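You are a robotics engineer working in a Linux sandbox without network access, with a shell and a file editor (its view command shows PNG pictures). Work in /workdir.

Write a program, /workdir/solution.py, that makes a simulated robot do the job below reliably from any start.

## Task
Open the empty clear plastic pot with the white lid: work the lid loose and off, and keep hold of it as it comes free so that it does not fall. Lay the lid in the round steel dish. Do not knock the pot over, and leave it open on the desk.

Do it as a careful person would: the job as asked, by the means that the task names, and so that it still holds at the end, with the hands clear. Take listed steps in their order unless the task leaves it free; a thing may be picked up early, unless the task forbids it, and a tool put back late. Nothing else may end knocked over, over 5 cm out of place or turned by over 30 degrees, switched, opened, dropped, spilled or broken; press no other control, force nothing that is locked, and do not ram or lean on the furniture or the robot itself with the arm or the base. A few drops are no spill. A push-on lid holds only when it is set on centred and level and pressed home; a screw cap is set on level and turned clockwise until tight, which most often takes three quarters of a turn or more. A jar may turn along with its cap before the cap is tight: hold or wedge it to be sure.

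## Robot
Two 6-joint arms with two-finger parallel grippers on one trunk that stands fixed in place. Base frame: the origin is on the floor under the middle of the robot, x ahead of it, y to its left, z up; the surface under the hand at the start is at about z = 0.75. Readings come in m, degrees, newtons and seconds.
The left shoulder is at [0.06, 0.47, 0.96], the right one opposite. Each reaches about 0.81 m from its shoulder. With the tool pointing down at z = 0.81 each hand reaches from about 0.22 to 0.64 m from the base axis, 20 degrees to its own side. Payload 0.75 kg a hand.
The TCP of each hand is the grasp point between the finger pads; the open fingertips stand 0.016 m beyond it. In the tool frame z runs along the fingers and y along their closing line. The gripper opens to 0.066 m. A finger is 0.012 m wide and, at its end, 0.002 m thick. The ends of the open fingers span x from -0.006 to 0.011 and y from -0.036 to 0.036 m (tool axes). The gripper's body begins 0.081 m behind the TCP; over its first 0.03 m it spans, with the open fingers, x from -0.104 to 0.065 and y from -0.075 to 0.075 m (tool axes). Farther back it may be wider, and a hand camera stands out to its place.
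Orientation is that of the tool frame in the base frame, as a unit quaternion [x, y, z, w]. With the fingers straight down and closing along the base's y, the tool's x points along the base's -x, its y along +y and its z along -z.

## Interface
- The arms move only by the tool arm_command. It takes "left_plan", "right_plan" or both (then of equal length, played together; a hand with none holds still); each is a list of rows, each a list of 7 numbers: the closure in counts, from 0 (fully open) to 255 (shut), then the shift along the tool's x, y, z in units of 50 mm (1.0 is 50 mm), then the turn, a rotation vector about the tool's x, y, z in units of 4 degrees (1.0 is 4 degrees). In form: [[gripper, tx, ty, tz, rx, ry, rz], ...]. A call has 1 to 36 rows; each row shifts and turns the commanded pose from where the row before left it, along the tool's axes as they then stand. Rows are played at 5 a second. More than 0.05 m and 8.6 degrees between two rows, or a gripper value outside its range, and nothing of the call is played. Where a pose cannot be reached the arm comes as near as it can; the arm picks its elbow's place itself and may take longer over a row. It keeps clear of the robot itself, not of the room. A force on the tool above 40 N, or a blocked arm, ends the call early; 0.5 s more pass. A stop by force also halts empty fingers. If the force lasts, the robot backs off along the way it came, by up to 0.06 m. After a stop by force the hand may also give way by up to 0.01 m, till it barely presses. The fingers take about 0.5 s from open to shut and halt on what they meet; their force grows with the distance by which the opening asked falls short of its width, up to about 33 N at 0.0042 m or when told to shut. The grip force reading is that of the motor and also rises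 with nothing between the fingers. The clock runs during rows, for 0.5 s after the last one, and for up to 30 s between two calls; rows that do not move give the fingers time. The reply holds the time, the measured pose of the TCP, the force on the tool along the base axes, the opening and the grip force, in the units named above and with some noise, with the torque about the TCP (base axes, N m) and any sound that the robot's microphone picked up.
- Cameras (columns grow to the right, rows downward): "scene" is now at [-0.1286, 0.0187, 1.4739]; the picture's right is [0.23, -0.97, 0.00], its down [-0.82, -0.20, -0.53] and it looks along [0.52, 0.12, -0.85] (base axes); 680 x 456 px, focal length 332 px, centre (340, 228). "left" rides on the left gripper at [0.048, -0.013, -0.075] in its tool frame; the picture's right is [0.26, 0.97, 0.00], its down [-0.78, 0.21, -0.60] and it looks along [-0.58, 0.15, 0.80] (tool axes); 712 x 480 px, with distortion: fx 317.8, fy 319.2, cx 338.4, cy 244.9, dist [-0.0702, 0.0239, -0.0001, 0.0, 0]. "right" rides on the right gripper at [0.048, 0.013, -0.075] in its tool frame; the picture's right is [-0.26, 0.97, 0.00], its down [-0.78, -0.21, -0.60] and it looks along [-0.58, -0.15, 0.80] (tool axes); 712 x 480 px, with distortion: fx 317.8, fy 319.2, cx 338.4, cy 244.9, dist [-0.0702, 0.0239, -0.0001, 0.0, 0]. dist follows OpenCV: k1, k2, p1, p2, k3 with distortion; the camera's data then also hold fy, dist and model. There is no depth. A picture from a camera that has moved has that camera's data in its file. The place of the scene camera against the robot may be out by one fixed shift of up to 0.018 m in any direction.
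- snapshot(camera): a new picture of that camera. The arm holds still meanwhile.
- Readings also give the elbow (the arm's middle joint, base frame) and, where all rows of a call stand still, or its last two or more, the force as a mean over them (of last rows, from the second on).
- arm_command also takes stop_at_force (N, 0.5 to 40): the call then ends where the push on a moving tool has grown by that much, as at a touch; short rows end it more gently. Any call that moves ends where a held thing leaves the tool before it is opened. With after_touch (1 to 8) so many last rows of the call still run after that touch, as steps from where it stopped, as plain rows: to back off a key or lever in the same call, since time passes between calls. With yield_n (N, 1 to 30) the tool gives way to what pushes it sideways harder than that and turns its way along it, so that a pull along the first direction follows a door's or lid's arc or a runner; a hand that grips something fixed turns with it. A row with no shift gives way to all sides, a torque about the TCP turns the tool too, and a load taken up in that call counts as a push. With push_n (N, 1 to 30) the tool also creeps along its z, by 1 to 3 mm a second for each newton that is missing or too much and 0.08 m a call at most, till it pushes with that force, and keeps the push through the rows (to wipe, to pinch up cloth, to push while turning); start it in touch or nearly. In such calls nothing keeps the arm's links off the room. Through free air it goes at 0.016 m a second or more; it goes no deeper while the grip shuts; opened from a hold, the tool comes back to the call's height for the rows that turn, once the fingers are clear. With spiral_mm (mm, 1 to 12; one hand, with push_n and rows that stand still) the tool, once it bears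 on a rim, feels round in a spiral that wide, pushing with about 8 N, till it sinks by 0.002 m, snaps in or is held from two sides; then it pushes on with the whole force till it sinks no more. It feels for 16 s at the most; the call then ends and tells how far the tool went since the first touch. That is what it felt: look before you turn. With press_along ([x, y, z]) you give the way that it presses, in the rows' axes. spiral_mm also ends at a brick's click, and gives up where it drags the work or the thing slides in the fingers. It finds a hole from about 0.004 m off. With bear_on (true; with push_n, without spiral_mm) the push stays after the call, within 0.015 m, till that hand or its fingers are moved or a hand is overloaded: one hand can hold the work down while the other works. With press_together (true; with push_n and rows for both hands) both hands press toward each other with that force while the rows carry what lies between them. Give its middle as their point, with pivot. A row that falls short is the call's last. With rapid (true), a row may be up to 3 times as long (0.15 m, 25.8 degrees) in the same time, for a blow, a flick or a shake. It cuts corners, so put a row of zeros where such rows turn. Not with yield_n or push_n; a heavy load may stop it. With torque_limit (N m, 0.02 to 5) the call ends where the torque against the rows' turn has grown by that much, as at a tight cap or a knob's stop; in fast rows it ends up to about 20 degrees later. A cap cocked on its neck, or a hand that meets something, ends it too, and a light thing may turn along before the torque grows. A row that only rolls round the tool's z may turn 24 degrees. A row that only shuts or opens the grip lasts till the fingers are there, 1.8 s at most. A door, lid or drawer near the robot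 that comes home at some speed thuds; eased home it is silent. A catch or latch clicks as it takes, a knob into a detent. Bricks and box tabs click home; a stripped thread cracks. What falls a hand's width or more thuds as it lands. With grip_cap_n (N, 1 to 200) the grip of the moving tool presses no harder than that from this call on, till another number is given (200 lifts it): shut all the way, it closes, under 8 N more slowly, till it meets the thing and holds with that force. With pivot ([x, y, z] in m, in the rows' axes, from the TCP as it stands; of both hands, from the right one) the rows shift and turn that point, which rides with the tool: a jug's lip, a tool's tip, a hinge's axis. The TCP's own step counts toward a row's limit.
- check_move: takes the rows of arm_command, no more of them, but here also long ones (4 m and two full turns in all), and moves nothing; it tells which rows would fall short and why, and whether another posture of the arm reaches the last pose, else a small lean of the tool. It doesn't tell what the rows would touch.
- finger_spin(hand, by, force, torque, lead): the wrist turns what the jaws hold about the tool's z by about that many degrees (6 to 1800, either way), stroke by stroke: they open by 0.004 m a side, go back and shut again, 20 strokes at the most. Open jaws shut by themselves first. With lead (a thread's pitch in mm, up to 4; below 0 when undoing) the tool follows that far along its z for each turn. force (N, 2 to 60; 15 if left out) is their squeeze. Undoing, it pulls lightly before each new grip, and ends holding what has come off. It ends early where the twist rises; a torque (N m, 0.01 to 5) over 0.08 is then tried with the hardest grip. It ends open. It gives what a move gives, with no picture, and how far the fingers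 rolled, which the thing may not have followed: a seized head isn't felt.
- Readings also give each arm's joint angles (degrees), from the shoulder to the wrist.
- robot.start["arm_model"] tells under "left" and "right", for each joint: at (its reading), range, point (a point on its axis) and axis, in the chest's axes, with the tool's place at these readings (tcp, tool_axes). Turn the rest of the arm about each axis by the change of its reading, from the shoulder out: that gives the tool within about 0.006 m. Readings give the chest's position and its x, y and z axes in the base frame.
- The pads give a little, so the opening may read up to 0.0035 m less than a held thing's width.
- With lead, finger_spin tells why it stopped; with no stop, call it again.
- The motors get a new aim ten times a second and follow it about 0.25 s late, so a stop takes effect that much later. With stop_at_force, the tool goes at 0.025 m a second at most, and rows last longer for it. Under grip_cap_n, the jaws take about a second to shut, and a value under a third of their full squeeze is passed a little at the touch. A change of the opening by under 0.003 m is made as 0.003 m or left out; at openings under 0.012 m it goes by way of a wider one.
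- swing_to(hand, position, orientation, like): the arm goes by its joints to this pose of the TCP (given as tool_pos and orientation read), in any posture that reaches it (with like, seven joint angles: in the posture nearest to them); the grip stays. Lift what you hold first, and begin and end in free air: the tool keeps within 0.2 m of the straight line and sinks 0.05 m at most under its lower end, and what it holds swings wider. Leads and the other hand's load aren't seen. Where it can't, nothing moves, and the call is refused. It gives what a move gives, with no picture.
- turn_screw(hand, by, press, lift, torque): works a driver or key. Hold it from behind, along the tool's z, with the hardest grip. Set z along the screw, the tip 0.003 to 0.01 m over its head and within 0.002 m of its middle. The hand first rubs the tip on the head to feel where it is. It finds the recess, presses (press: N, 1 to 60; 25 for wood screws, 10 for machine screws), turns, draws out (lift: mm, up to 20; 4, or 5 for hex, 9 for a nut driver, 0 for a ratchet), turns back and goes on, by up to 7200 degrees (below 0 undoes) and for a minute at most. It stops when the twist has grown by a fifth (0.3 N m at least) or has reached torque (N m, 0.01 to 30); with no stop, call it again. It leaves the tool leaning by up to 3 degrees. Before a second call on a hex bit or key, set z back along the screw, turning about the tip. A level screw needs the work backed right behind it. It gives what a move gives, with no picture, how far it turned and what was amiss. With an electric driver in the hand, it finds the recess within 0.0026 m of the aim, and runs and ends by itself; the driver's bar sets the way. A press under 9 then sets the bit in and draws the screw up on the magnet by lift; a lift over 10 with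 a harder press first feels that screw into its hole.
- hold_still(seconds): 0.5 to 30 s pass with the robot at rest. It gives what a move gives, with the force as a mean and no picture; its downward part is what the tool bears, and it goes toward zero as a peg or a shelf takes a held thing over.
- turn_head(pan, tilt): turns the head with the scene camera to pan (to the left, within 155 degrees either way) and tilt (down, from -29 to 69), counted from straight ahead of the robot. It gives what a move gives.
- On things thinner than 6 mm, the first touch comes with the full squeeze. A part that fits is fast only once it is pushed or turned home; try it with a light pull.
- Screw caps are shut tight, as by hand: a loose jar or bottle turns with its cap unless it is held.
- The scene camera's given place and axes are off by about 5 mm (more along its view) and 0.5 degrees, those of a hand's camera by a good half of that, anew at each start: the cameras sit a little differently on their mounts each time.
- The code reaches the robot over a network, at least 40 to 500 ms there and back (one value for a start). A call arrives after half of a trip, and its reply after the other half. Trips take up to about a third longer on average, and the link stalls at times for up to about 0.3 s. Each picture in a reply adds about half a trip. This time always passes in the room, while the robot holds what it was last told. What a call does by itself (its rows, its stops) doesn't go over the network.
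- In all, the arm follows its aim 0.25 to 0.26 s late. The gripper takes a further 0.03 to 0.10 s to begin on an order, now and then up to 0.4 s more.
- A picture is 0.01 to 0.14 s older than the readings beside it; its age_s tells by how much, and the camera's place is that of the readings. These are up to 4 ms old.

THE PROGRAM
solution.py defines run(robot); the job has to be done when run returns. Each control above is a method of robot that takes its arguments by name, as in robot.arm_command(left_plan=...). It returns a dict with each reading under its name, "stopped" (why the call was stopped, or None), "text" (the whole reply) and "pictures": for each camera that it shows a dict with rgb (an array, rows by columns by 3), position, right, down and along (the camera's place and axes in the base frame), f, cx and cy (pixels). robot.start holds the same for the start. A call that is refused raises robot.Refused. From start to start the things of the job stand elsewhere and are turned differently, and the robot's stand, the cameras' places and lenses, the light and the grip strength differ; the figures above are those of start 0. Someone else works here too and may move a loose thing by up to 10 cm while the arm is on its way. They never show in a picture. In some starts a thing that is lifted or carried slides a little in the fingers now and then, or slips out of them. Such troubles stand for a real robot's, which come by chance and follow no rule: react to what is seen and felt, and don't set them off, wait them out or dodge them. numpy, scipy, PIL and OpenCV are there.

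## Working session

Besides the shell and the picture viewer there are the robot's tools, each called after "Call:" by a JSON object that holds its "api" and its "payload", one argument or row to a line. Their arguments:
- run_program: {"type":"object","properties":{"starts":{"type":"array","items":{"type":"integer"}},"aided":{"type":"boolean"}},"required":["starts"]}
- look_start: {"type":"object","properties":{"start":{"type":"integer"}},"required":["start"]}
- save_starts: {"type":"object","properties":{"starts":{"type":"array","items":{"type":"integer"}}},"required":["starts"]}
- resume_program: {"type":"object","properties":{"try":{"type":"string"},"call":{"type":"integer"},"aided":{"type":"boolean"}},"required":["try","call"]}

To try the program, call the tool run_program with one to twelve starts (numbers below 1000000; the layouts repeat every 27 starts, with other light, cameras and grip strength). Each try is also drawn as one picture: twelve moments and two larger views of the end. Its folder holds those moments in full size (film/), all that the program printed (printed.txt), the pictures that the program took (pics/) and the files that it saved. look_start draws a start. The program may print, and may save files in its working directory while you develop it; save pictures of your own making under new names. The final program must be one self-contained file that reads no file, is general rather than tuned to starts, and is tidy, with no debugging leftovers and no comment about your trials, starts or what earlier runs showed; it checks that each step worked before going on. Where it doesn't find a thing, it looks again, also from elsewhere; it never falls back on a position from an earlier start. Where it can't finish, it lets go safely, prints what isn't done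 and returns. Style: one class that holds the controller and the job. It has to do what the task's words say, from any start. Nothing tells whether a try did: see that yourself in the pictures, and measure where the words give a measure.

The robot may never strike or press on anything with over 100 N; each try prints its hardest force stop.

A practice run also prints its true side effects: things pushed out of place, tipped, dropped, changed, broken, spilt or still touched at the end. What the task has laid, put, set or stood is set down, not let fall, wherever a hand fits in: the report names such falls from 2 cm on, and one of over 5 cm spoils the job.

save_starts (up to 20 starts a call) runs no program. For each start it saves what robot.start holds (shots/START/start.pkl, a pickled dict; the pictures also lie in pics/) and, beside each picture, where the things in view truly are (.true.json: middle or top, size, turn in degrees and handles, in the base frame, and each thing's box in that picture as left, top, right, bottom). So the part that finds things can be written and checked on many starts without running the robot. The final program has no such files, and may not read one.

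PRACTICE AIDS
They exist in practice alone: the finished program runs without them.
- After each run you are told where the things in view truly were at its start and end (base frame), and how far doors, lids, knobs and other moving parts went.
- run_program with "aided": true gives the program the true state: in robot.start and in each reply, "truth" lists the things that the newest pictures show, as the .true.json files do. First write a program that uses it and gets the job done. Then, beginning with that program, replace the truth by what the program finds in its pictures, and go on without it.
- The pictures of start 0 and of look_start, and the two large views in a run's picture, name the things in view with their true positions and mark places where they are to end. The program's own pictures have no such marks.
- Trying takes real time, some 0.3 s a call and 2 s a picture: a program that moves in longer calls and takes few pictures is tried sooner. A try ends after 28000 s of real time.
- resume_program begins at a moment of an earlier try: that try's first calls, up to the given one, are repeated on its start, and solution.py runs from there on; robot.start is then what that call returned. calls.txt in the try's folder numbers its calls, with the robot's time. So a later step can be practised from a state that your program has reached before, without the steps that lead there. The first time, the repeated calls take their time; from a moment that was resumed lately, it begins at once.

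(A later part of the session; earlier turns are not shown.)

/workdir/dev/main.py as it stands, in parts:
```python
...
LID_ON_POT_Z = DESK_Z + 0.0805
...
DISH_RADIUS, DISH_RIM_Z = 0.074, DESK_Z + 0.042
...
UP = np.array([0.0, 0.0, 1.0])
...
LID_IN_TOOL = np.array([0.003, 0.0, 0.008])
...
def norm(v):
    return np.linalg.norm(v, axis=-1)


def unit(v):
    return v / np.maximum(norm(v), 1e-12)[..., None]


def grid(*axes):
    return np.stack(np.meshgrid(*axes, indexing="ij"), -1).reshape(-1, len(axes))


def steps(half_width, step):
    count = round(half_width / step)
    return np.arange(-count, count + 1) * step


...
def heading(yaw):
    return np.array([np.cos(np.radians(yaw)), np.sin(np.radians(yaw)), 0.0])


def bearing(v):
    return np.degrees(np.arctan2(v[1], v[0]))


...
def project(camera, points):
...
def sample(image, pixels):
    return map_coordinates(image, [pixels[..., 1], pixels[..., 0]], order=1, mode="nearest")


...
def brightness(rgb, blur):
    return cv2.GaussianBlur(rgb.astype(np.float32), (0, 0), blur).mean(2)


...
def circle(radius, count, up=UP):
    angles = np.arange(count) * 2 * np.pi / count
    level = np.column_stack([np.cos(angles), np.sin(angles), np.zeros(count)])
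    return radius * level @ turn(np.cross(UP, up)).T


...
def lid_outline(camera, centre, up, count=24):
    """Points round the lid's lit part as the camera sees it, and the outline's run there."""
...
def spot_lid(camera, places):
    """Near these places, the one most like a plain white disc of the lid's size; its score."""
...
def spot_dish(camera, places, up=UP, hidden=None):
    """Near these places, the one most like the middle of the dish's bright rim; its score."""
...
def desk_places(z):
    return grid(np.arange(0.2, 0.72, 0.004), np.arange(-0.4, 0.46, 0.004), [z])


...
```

View /tmp/a.png

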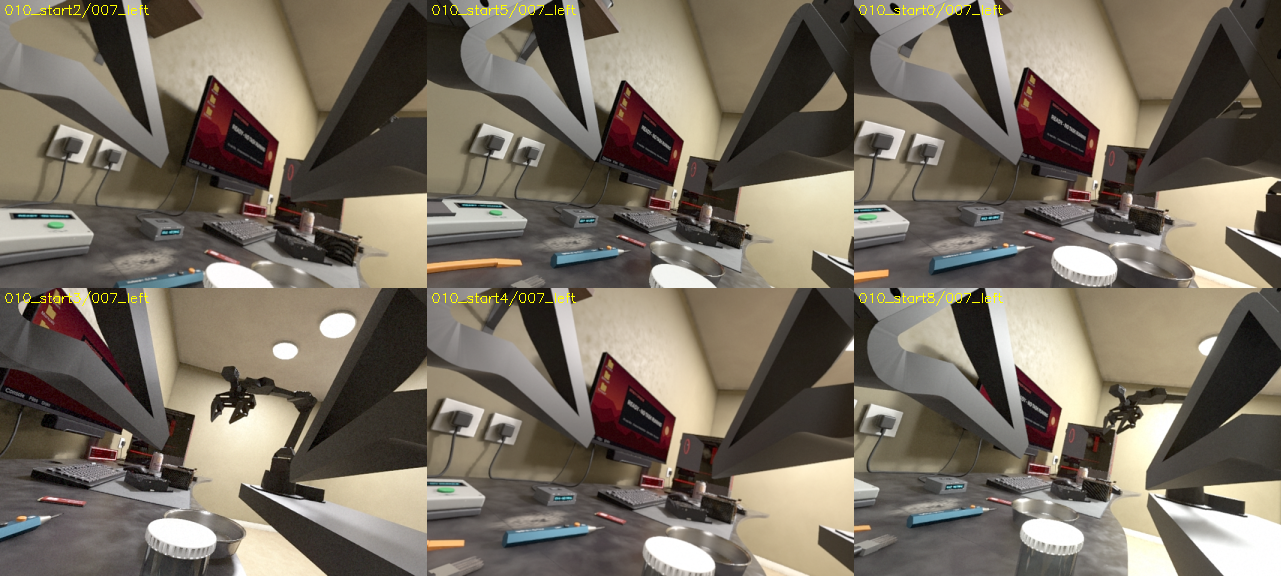

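```bash
cd /workdir && cat > dev/lg.sh <<'E'
# lg.sh run from to
grep -v ' look ' /workdir/runs/$1/log.txt | sed 's/dish\[.*//; s/ op / /; s/ b-*[0-9]* F \[[^]]*\]//; s/  */ /g; s/move //; s/0\.\([0-9][0-9][0-9]\)/.\1/g; s/,//g' | sed -n "${2:-1},${3:-999}p" | cut -c1-170
E
sh dev/lg.sh 010_start4 4 200; for i in 0 3 6 7 8; do echo; grep -A2 GRIP runs/010_start$i/log.txt | grep -E 'GRIP|fit' | sed 's/dish\[.*//' | cut -c1-150; done
```

```text
 plan -69.82653734507183 [.438 .0614 .8305] -90.0 80.0 58.0
#5 12.8 left [.4417 .2133 .9166] miss [-1.8 -2. -3.9] lag [0.04 0.31 0.6 ] .066 .066 pot[.454 .116 .791] t0 lid[.454 .116 .831] t0 
 fit [.4417 .1088 .8301] up [ 0.6 -0.3] share 0.69 in tool [ 36.8 -34.7 125.9]
#7 15.2 left [.4182 .1761 .8821] miss [0.1 1.9 1.3] lag [-0.39 0.19 -0.24] .066 .066 pot[.454 .116 .791] t0 lid[.454 .116 .831] t0 
 fit [.4425 .1084 .8318] up [ 0.6 -0.1] share 0.94 in tool [14.9 0.1 86.5]
#9 17.8 left [.4187 .1694 .7923] miss [-1. -0.1 -2.9] lag [-0.1 0.27 0.69] .066 .066 pot[.454 .116 .791] t0 lid[.454 .116 .831] t0 
#10 19.0 left [.4206 .1715 .7943] miss [ 0.9 2. -0.9] lag [-0.12 2.04 0.67] .066 .066 pot[.454 .116 .791] t0 lid[.454 .116 .831] t0 
 fit [.4451 .1066 .835 ] up [0.9 1. ] share 0.80 in tool [-66.6 0.2 45.1]
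#12 20.8 left [.4281 .1513 .7979] miss [-0.2 -0. 2.8] lag [-0.18 -0.05 0.88] .066 .066 pot[.454 .116 .791] t0 lid[.454 .116 .831] t0 
 fit [.4449 .1081 .834 ] up [1.2 0.3] share 0.79 in tool [-52.2 0.8 26.8]
#14 24.1 left [.4447 .1079 .7936] miss [ 0.6 -1.3 -1.2] lag [-0.12 0.39 0.53] .066 .066 pot[.454 .116 .791] t0 lid[.454 .116 .831] t0 
#15 25.4 GRIP left 255 [.4451 .1077 .7937] .0534 21.7 pot[.454 .116 .791] t0 lid[.454 .116 .831] t0 
 spot_lid [.4791 .1205 .8305] 0.69
 spot_dish [ .484 -.091 .792] 0.61 from guess [ 26. -121. -0.]
 plan -69.82439137272311 [.4391 .0605 .8305] -90.0 80.0 58.0
#17 28.1 left [.4442 .1084 .8047] miss [-0.9 0.7 -3. ] lag [-0.11 2.41 -0.21] .0532 .066 pot[.453 .116 .802] t0 lid[.453 .116 .842] t0 
#18 30.7 left [.4066 .0496 .8058] miss [ 1.5 1.9 -1.9] lag [-0.33 0.48 0.53] .0534 .066 pot[.417 .055 .804] t0 lid[.417 .055 .844] t0 
#19 32.5 left [.4053 .0462 .7931] miss [ 0.2 -1.5 2.4] lag [-0.13 0.18 0.57] .0532 .066 pot[.416 .052 .791] t0 lid[.416 .052 .831] t0 
#20 33.9 left [.4054 .0449 .7928] miss [ 0.3 -2.8 6.1] lag [ 0.07 -0.07 0.29] .0532 .066 pot[.416 .051 .791] t0 lid[.416 .051 .831] t0 
 spot_lid [.4391 .0529 .8305] 0.67
 spot_dish [ .484 -.091 .792] 0.61 from guess [ 26. -121. -0.]
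#22 39.3 right [ .4298 -.0067 .9293] miss [1.4 1.2 5.4] lag [-0.05 -0.64 0.23] .0532 .066 pot[.417 0.05 .791] t0 lid[.416 0.05 .831] t0 
 fit [.4128 .0476 .8242] up [-1. 3.3] share 1.00 in tool [ 13.3 27.6 115.5]
#24 41.8 right [.4057 .0089 .8711] miss [ 0.9 -0.2 1.3] lag [-0.12 -0.78 -0.33] .0532 .066 pot[.417 0.05 .791] t0 lid[.417 0.05 .831] t0 
 fit [.4121 .0515 .8261] up [-1.1 2.8] share 0.99 in tool [-15.8 2.4 60.3]
#26 44.1 right [.406 .0202 .8313] miss [-0.8 -2.5 -4.5] lag [-0.19 -0.48 0.31] .0532 .066 pot[.417 0.05 .791] t0 lid[.417 0.05 .831] t0 
#27 45.3 right [.4068 .0233 .8329] miss [-0. 0.6 -2.9] lag [-0.19 0.9 0.17] .0532 .066 pot[.417 0.05 .791] t0 lid[.417 0.05 .831] t0 
#28 46.5 right [.4063 .0239 .8334] miss [-0.5 1.2 -2.4] lag [-0.17 1.21 -0.32] .0532 .066 pot[.417 0.05 .791] t0 lid[.417 0.05 .831] t0 
#29 47.7 right [.4071 .022 .8326] miss [ 0.3 -0.7 -3.2] lag [-0.15 1.43 -0.12] .0532 .066 pot[.417 0.05 .791] t0 lid[.417 0.05 .831] t0 
 fit [.4119 .0539 .8268] up [-1. 2.3] share 0.93 in tool [-25.3 1. 20.8]
#31 50.7 right [.4103 .0512 .835 ] miss [-1.1 -1.3 -0.2] lag [-0.14 -0.54 0.27] .0532 .066 pot[.417 0.05 .791] t0 lid[.417 0.05 .831] t0 
 fit [.4134 .0528 .8279] up [-1.1 2.6] share 0.93 in tool [ 1.7 -2.6 7.3]
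#33 52.4 GRIP right 255 [.4116 .0507 .8352] .0597 21.5 pot[.417 0.05 .792] t1 lid[.416 0.05 .831] t1 
 fit [.4124 .0526 .8282] up [-1.9 2.4] share 0.91 in tool [ 1.7 -0.3 7.1]
#35 54.2 right [.4113 .0496 .8353] miss [-0.1 -1.4 -5.9] lag [-0.28 1.93 -0.19] .0532 .0597 pot[.416 .049 .792] t1 lid[.415 .049 .831] t1 
#36 SOUND ['pop']
#36 56.0 right [.4099 .0518 .8471] miss [-1.3 0.6 -0.1] lag [ 0.22 -0.71 0.6 ] .0532 .0597 pot[.416 .049 .791] t1 lid[.414 .051 .843] t1 
#37 57.4 right [.4113 .0525 .8544] miss [-0.1 -1.4 -3.8] lag [0.05 1.68 0.48] .0532 .0597 pot[.416 .049 .791] t1 lid[.415 .052 .851] t1 
#38 61.8 right [ .4467 -.1356 .8598] miss [-1.3 2.4 3.3] lag [ 0.17 1.46 -0.54] .0532 .0597 pot[.417 .049 .791] t1 lid[.452 -.138 .857] t2 
#41 64.1 right [ .455 -.0975 .8228] miss [-0.1 0.4 2.8] lag [-0.12 -0.9 0.57] .0532 .0597 pot[.417 .049 .791] t1 lid[.461 -0.1 0.82] t2 
#43 66.3 right [ .4519 -.101 .7823] miss [-4.4 -1.6 -3.7] lag [ 0.24 -0.77 -0.11] .0532 .0597 pot[.417 .049 .791] t1 lid[.458 -.105 .779] t1 
#44 67.5 right [ .4564 -.0999 .7853] miss [ 0.1 -0.5 -0.7] lag [0.12 1.47 0.83] .0532 .0597 pot[.417 .049 .791] t1 lid[.463 -.104 .782] t2 
#46 69.2 right [ .4597 -.098 .7803] miss [3.2 1.6 3.3] lag [-0.03 -0.91 0.37] .0532 .0597 pot[.417 .049 .791] t1 lid[.466 -.102 .777] t3 
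#47 70.8 right [ .4595 -.0972 .7804] miss [3. 2.4 7.4] lag [ 0.23 -1.4 -0.35] .0532 .0597 pot[.417 .049 .791] t1 lid[.466 -.101 .777] t3 
#50 73.2 GRIP right 0 [.4601 -.0966 .7813] .066 0.1 pot[.417 .049 .791] t1 lid[.467 -.102 .768] t0 
#52 76.1 right [ .4606 -.0904 .8539] miss [2.8 3.2 2.7] lag [-0.01 1.64 0.12] .0532 .066 pot[.417 0.05 .791] t1 lid[.467 -.102 .768] t0 
#54 78.2 right [ .4609 -.0905 .9394] miss [ 0.3 -0.1 -0.6] lag [-0.08 1.67 0.24] .0532 .066 pot[.417 0.05 .791] t1 
#55 81.3 right [ .3624 -.3012 1.038 ] miss [ 2.4 -1.2 8. ] lag [-0.31 0.96 -0.58] .0532 .066 pot[.417 0.05 .791] t1 
#56 82.9 left [.407 .0438 .8071] miss [0.4 0.4 0.1] lag [ 0.01 2.4 -0.09] .0532 .066 pot[.417 0.05 .806] t2 
#57 85.5 left [.4445 .1067 .8073] miss [-0.6 -1. -0.4] lag [ 0.2 2.4 -0.15] .0532 .066 pot[.453 .115 .805] t1 
#58 87.5 left [.4455 .1074 .7934] miss [ 0.4 -0.3 2.7] lag [0.13 0.18 0.5 ] .0532 .066 pot[.454 .115 .791] t1 
#59 88.9 left [.447 .1068 .7932] miss [ 1.9 -0.9 6.5] lag [ 0.06 -0.26 0.47] .0532 .066 pot[.456 .115 .791] t1 
#61 91.3 GRIP left 0 [.448 .1061 .7941] .066 0.1 pot[.457 .115 .791] t0 
#62 94.9 left [.4244 .1715 .8151] miss [ 1.1 -0.1 1. ] lag [ 0.09 2.37 -0.36] .066 .066 pot[.457 .115 .791] t0 
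#64 97.4 left [.4245 .1731 .9398] miss [ 0.1 1.6 -0.2] lag [-0.2 2.42 0.83] .066 .066 pot[.457 .115 .791] t0 
#65 99.8 left [.4183 .3404 .9805] miss [-1.7 0.4 0.5] lag [ 0.28 1.64 -0.12] .066 .066 pot[.457 .115 .791] t0 lid[.467 -.102 .768] t0 

#14 24.0 GRIP left 255 [0.432, 0.1582, 0.791] 0.0537 18.5 pot[0.434, 0.16, 0.791] t0 lid[0.434, 0.16, 0.831] t0 
#30 49.0 GRIP right 255 [0.396, 0.0764, 0.8447] 0.0601 17.7 pot[0.397, 0.075, 0.791] t0 lid[0.396, 0.075, 0.831] t1 
    fit [0.3974 0.0784 0.8369] up [-1.  -2.5] share 0.91 in tool [ 2.4 -0.6  7.8]
#49 74.5 GRIP right 0 [0.3958, -0.0667, 0.7872] 0.066 0.0 pot[0.397, 0.074, 0.791] t0 lid[0.391, -0.066, 0.768] t0 
#60 93.6 GRIP left 0 [0.4346, 0.1575, 0.7904] 0.066 0.1 pot[0.436, 0.159, 0.791] t0 

#14 28.5 GRIP left 255 [0.4333, 0.0906, 0.7992] 0.0522 15.6 pot[0.41, 0.089, 0.791] t0 lid[0.41, 0.089, 0.831] t0 
#24 45.4 GRIP right 255 [0.4117, 0.0863, 0.8394] 0.0603 16.0 pot[0.412, 0.089, 0.791] t0 lid[0.412, 0.089, 0.831] t0 
    fit [0.413  0.0892 0.8318] up [0.3 0.3] share 0.90 in tool [ 1.3 -0.   8.1]
#43 77.7 GRIP right 0 [0.3682, -0.0982, 0.7841] 0.0661 0.1 pot[0.41, 0.087, 0.791] t0 lid[0.366, -0.096, 0.768] t0 
#52 93.0 GRIP left 0 [0.4378, 0.0882, 0.7969] 0.0661 0.1 pot[0.414, 0.085, 0.791] t0 

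#14 23.9 GRIP left 255 [0.5417, 0.1413, 0.7933] 0.0541 17.3 pot[0.543, 0.142, 0.791] t0 lid[0.543, 0.142, 0.831] t0 
#30 49.9 GRIP right 255 [0.4397, 0.0438, 0.8417] 0.0602 17.5 pot[0.437, 0.049, 0.791] t0 lid[0.436, 0.049, 0.831] t0 
    fit [0.44   0.0457 0.8315] up [ 2.2 -0.7] share 0.90 in tool [ 3.8 -0.2  9.6]
#47 70.1 GRIP right 0 [0.5339, -0.0686, 0.7855] 0.066 0.0 pot[0.438, 0.049, 0.791] t0 lid[0.53, -0.064, 0.768] t0 
#58 89.9 GRIP left 0 [0.5436, 0.1396, 0.792] 0.066 0.1 pot[0.546, 0.14, 0.791] t0 

#14 24.5 GRIP left 255 [0.4208, 0.0536, 0.8057] 0.0523 19.7 pot[0.429, 0.061, 0.791] t0 lid[0.429, 0.061, 0.831] t0 
#30 48.1 GRIP right 255 [0.4181, 0.0443, 0.8362] 0.0602 17.7 pot[0.423, 0.039, 0.791] t0 lid[0.423, 0.039, 0.831] t0 
    fit [0.4178 0.0472 0.8296] up [-2.2  0.7] share 0.91 in tool [1.1 0.8 7.1]
#50 74.0 GRIP right 0 [0.3497, -0.0837, 0.7786] 0.066 0.1 pot[0.422, 0.038, 0.791] t0 lid[0.354, -0.085, 0.768] t0 
#61 91.7 GRIP left 0 [0.423, 0.0513, 0.8055] 0.066 0.1 pot[0.431, 0.059, 0.791] t0 lid[0.354, -0.085, 0.768] t0 

#14 25.8 GRIP left 255 [0.3654, 0.1889, 0.7967] 0.0535 17.6 pot[0.336, 0.177, 0.791] t0 lid[0.336, 0.177, 0.831] t0 
#29 51.1 GRIP right 255 [0.3386, 0.1091, 0.8344] 0.0602 17.1 pot[0.337, 0.111, 0.791] t0 lid[0.337, 0.111, 0.831] t0 
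    fit [0.3388 0.1093 0.8267] up [0.1 1. ] share 0.93 in tool [ 3.8 -0.1  6.7]
#47 78.7 GRIP right 0 [0.441, -0.0571, 0.7815] 0.0659 0.0 pot[0.336, 0.11, 0.791] t0 lid[0.44, -0.055, 0.768] t0 
#58 98.2 GRIP left 0 [0.3664, 0.1885, 0.7964] 0.0659 0.0 pot[0.337, 0.176, 0.791] t0 
```

```bash
cd /workdir && cat > /tmp/t4.py <<'E'
exec(open('dev/main.py').read())
import pickle,glob
np.set_printoptions(precision=3,suppress=True,linewidth=200)
ims=[]
def crop(cam,p):
    u=project(cam,p).astype(int)
    im=cv2.resize(cam['rgb'][u[1]-48:u[1]+48,u[0]-48:u[0]+48],None,fx=2.5,fy=2.5,interpolation=cv2.INTER_CUBIC)
    for q in project(cam,p+circle(DISH_RADIUS,16)): cv2.circle(im,tuple(((q-u+48+.5)*2.5).astype(int).tolist()),1,(255,0,0),-1)
    return im
for r in sorted(glob.glob('runs/010_*')):
    C=pickle.load(open(r+'/cams.pkl','rb'))
    S=[k for k in C if C[k]['name']=='scene']
    if len(S)<3: continue
    d0=C[S[0]]['dish'][0][2][0]
    d,s=spot_dish(C[S[-2]],desk_places(DISH_RIM_Z))
    d2,s2=spot_dish(C[S[-1]],desk_places(DISH_RIM_Z))
    P=desk_places(.769)
    l,sl=spot_lid(C[S[-1]],P)
    _,se=spot_lid(C[S[0]],P[norm(P-d0)<.05])
    cam=C[S[-2]-1]; p,R=cam['pose']; up=[c for c in C.values() if 'fit' in c][-1]['fit'][-1][2][1]
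    ahead=unit(np.cross(R[:,1],up)); g=p-.065*up+.05*ahead
    hid=np.zeros((480,712),np.uint8); cv2.fillConvexPoly(hid,lid_outline(cam,p+R@LID_IN_TOOL,up)[0].astype(np.int32),1); hid=cv2.dilate(hid,np.ones((31,31)))
    d3,s3=spot_dish(cam,g+grid(steps(.12,.004),steps(.12,.004),steps(.006,.006)),up,hid)
    print(r,((d-d0)*1000).round(),'%.2f'%s,((d2-d0)*1000).round(),'%.2f'%s2,'lid',((l-d0)*1000).round(),'%.2f empty %.2f'%(sl,se),'hand',((d3-g)*1000).round(),'%.2f'%s3)
    h=cam['rgb'].copy()
    for q in project(cam,d3+circle(DISH_RADIUS,32,up)): cv2.circle(h,tuple(q.astype(int).tolist()),4,(255,0,0),-1)
    ims.append(np.vstack([crop(C[S[-2]],d),crop(C[S[-1]],d2),cv2.resize(h[::-1,::-1],(240,162),interpolation=cv2.INTER_AREA)]))
cv2.imwrite('/tmp/a.png',np.hstack(ims)[...,::-1])
E
python3 /tmp/t4.py
```

```text
runs/010_start0 [ 1. -1.  0.] 0.57 [ 1. -1.  0.] 0.69 lid [ -2.  -6. -23.] 0.69 empty 0.20 hand [ 9.  5. -6.] 0.55
runs/010_start3 [ 1. -2.  0.] 0.51 [0. 0. 0.] 0.70 lid [  5.  -8. -23.] 0.69 empty 0.30 hand [11.  9. -6.] 0.42
runs/010_start4 [ 0. -1.  0.] 0.52 [ 0. -1.  0.] 0.61 lid [  5. -12. -23.] 0.70 empty 0.12 hand [ 1. -3. -6.] 0.41
runs/010_start6 [ 1. -1.  0.] 0.41 [ 2. -1.  0.] 0.57 lid [  5.  -5. -23.] 0.68 empty 0.17 hand [0. 6. 0.] 0.40
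runs/010_start7 [0. 0. 0.] 0.56 [0. 0. 0.] 0.73 lid [  2.  -1. -23.] 0.66 empty 0.26 hand [ 9. -6. -6.] 0.43
runs/010_start8 [1. 0. 0.] 0.53 [0. 1. 0.] 0.62 lid [  9. -11. -23.] 0.66 empty 0.18 hand [ 2.  5. -6.] 0.36
```

View /tmp/a.png

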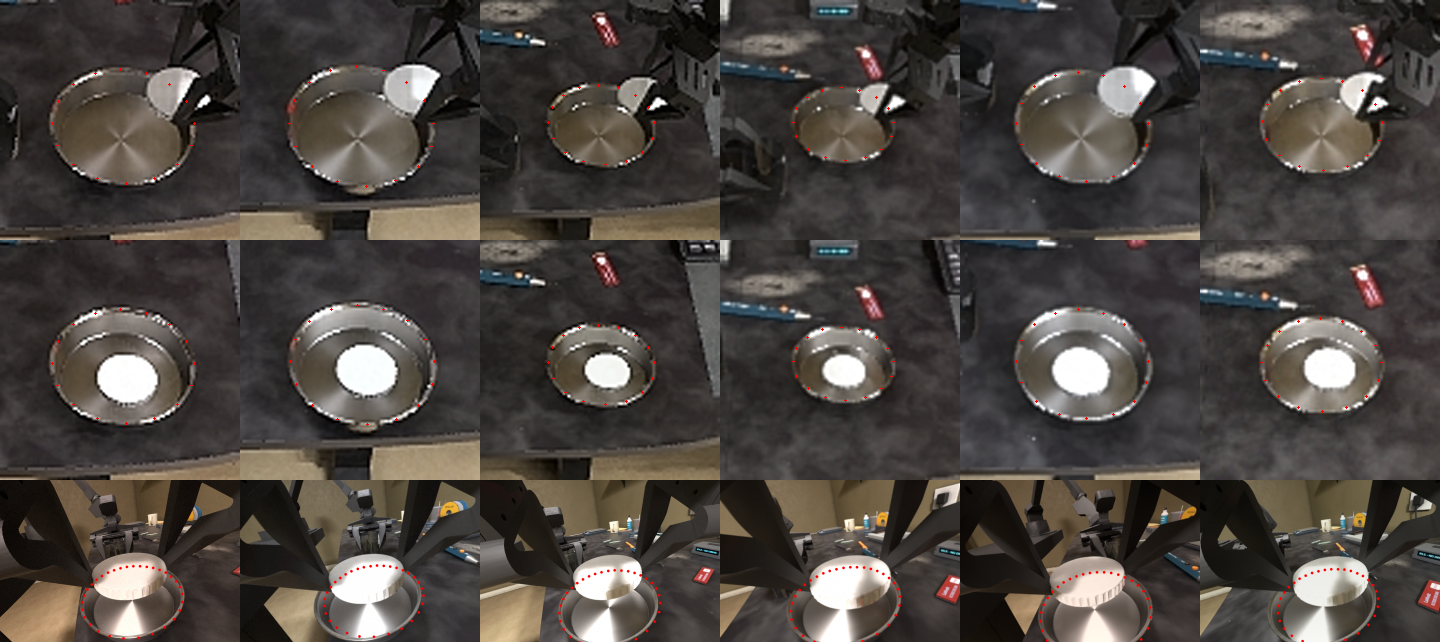

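```bash
cd /workdir && cat > /tmp/t5.py <<'E'
exec(open('dev/main.py').read())
import pickle,glob
ims=[]
def crop(cam,p,w):
    u=project(cam,p).astype(int)
    im=cv2.getRectSubPix(cam['rgb'],(2*w,2*w),tuple(u.astype(float).tolist()))
    return (255*(cv2.resize(im,(240,240),interpolation=cv2.INTER_CUBIC)/255)**.6).astype('uint8')
for r in sorted(glob.glob('runs/010_*')):
    C=pickle.load(open(r+'/cams.pkl','rb'))
    S=[k for k in C if C[k]['name']=='scene']
    if len(S)<3: continue
    l,sl=spot_lid(C[S[0]],desk_places(LID_ON_POT_Z))
    Lc=[c for c in C.values() if c['name']=='left'][-1]
    p,R=Lc['pose']
    ims.append(np.vstack([crop(C[S[-1]],l-.04*UP,36),crop(Lc,p+.07*heading(bearing(R[:,2]))-.02*UP,170)[::-1,::-1]]))
cv2.imwrite('/tmp/a.png',np.hstack(ims)[...,::-1])
E
python3 /tmp/t5.py
```

```text
(no output)
```

View /tmp/a.png

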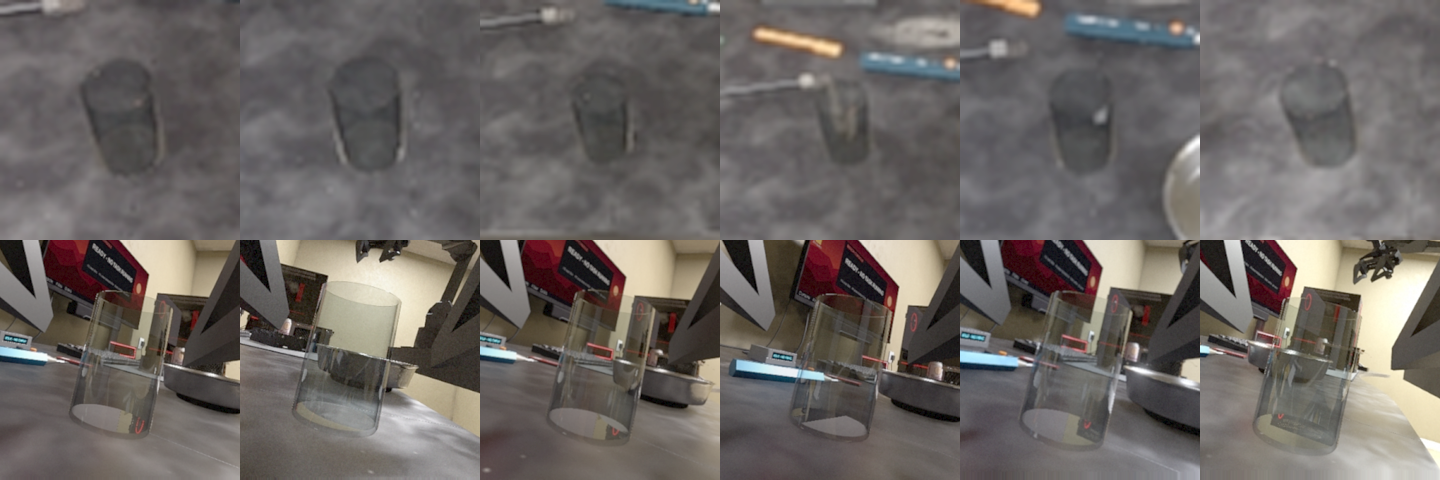

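```bash
cd /workdir && cat > /tmp/t5.py <<'E'
exec(open('dev/main.py').read())
import pickle,glob
POT_RADIUS,POT_HEIGHT=.028,.082
def spot_pot(camera, places):
    image = np.log(brightness(camera["rgb"], 0.8) + 5)
    toward = bearing(camera["position"] - places.mean(0))
    arc, side = np.linspace(-75, 75, 8), np.linspace(0, 1, 7)
    angles = np.concatenate([arc, [90] * 7, arc + 180, [-90] * 7])
    levels = np.concatenate([[0] * 8, side, [1] * 8, side])[:, None] * POT_HEIGHT * UP
    outward = np.array([heading(toward + angle) for angle in angles])
    inside, outside = (sample(image, project(camera, places[:, None] + levels + outward * r))
                       for r in (POT_RADIUS - 0.007, POT_RADIUS + 0.005))
    score = np.tanh((outside - inside) / 0.15).mean(1)
    return places[score.argmax()], score.max()
for r in sorted(glob.glob('runs/010_*')):
    C=pickle.load(open(r+'/cams.pkl','rb'))
    S=[k for k in C if C[k]['name']=='scene']
    if len(S)<3: continue
    l,sl=spot_lid(C[S[0]],desk_places(LID_ON_POT_Z)); l[2]=.75
    P=l+grid(steps(.13,.002),steps(.13,.002),[0.])
    p,s=spot_pot(C[S[-1]],P); _,s2=spot_pot(C[S[-1]],P[norm(P-p)>.04])
    print(((p-l)*1000).round(),round(s,2),round(s2,2))
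E
python3 /tmp/t5.py
```

```text
[2. 0. 0.] 0.92 0.6
[ 8. -6.  0.] 0.94 0.6
[4. 0. 0.] 0.82 0.51
[ 0. -2.  0.] 0.86 0.5
[ 0. -4.  0.] 0.89 0.7
[8. 0. 0.] 0.93 0.54
```

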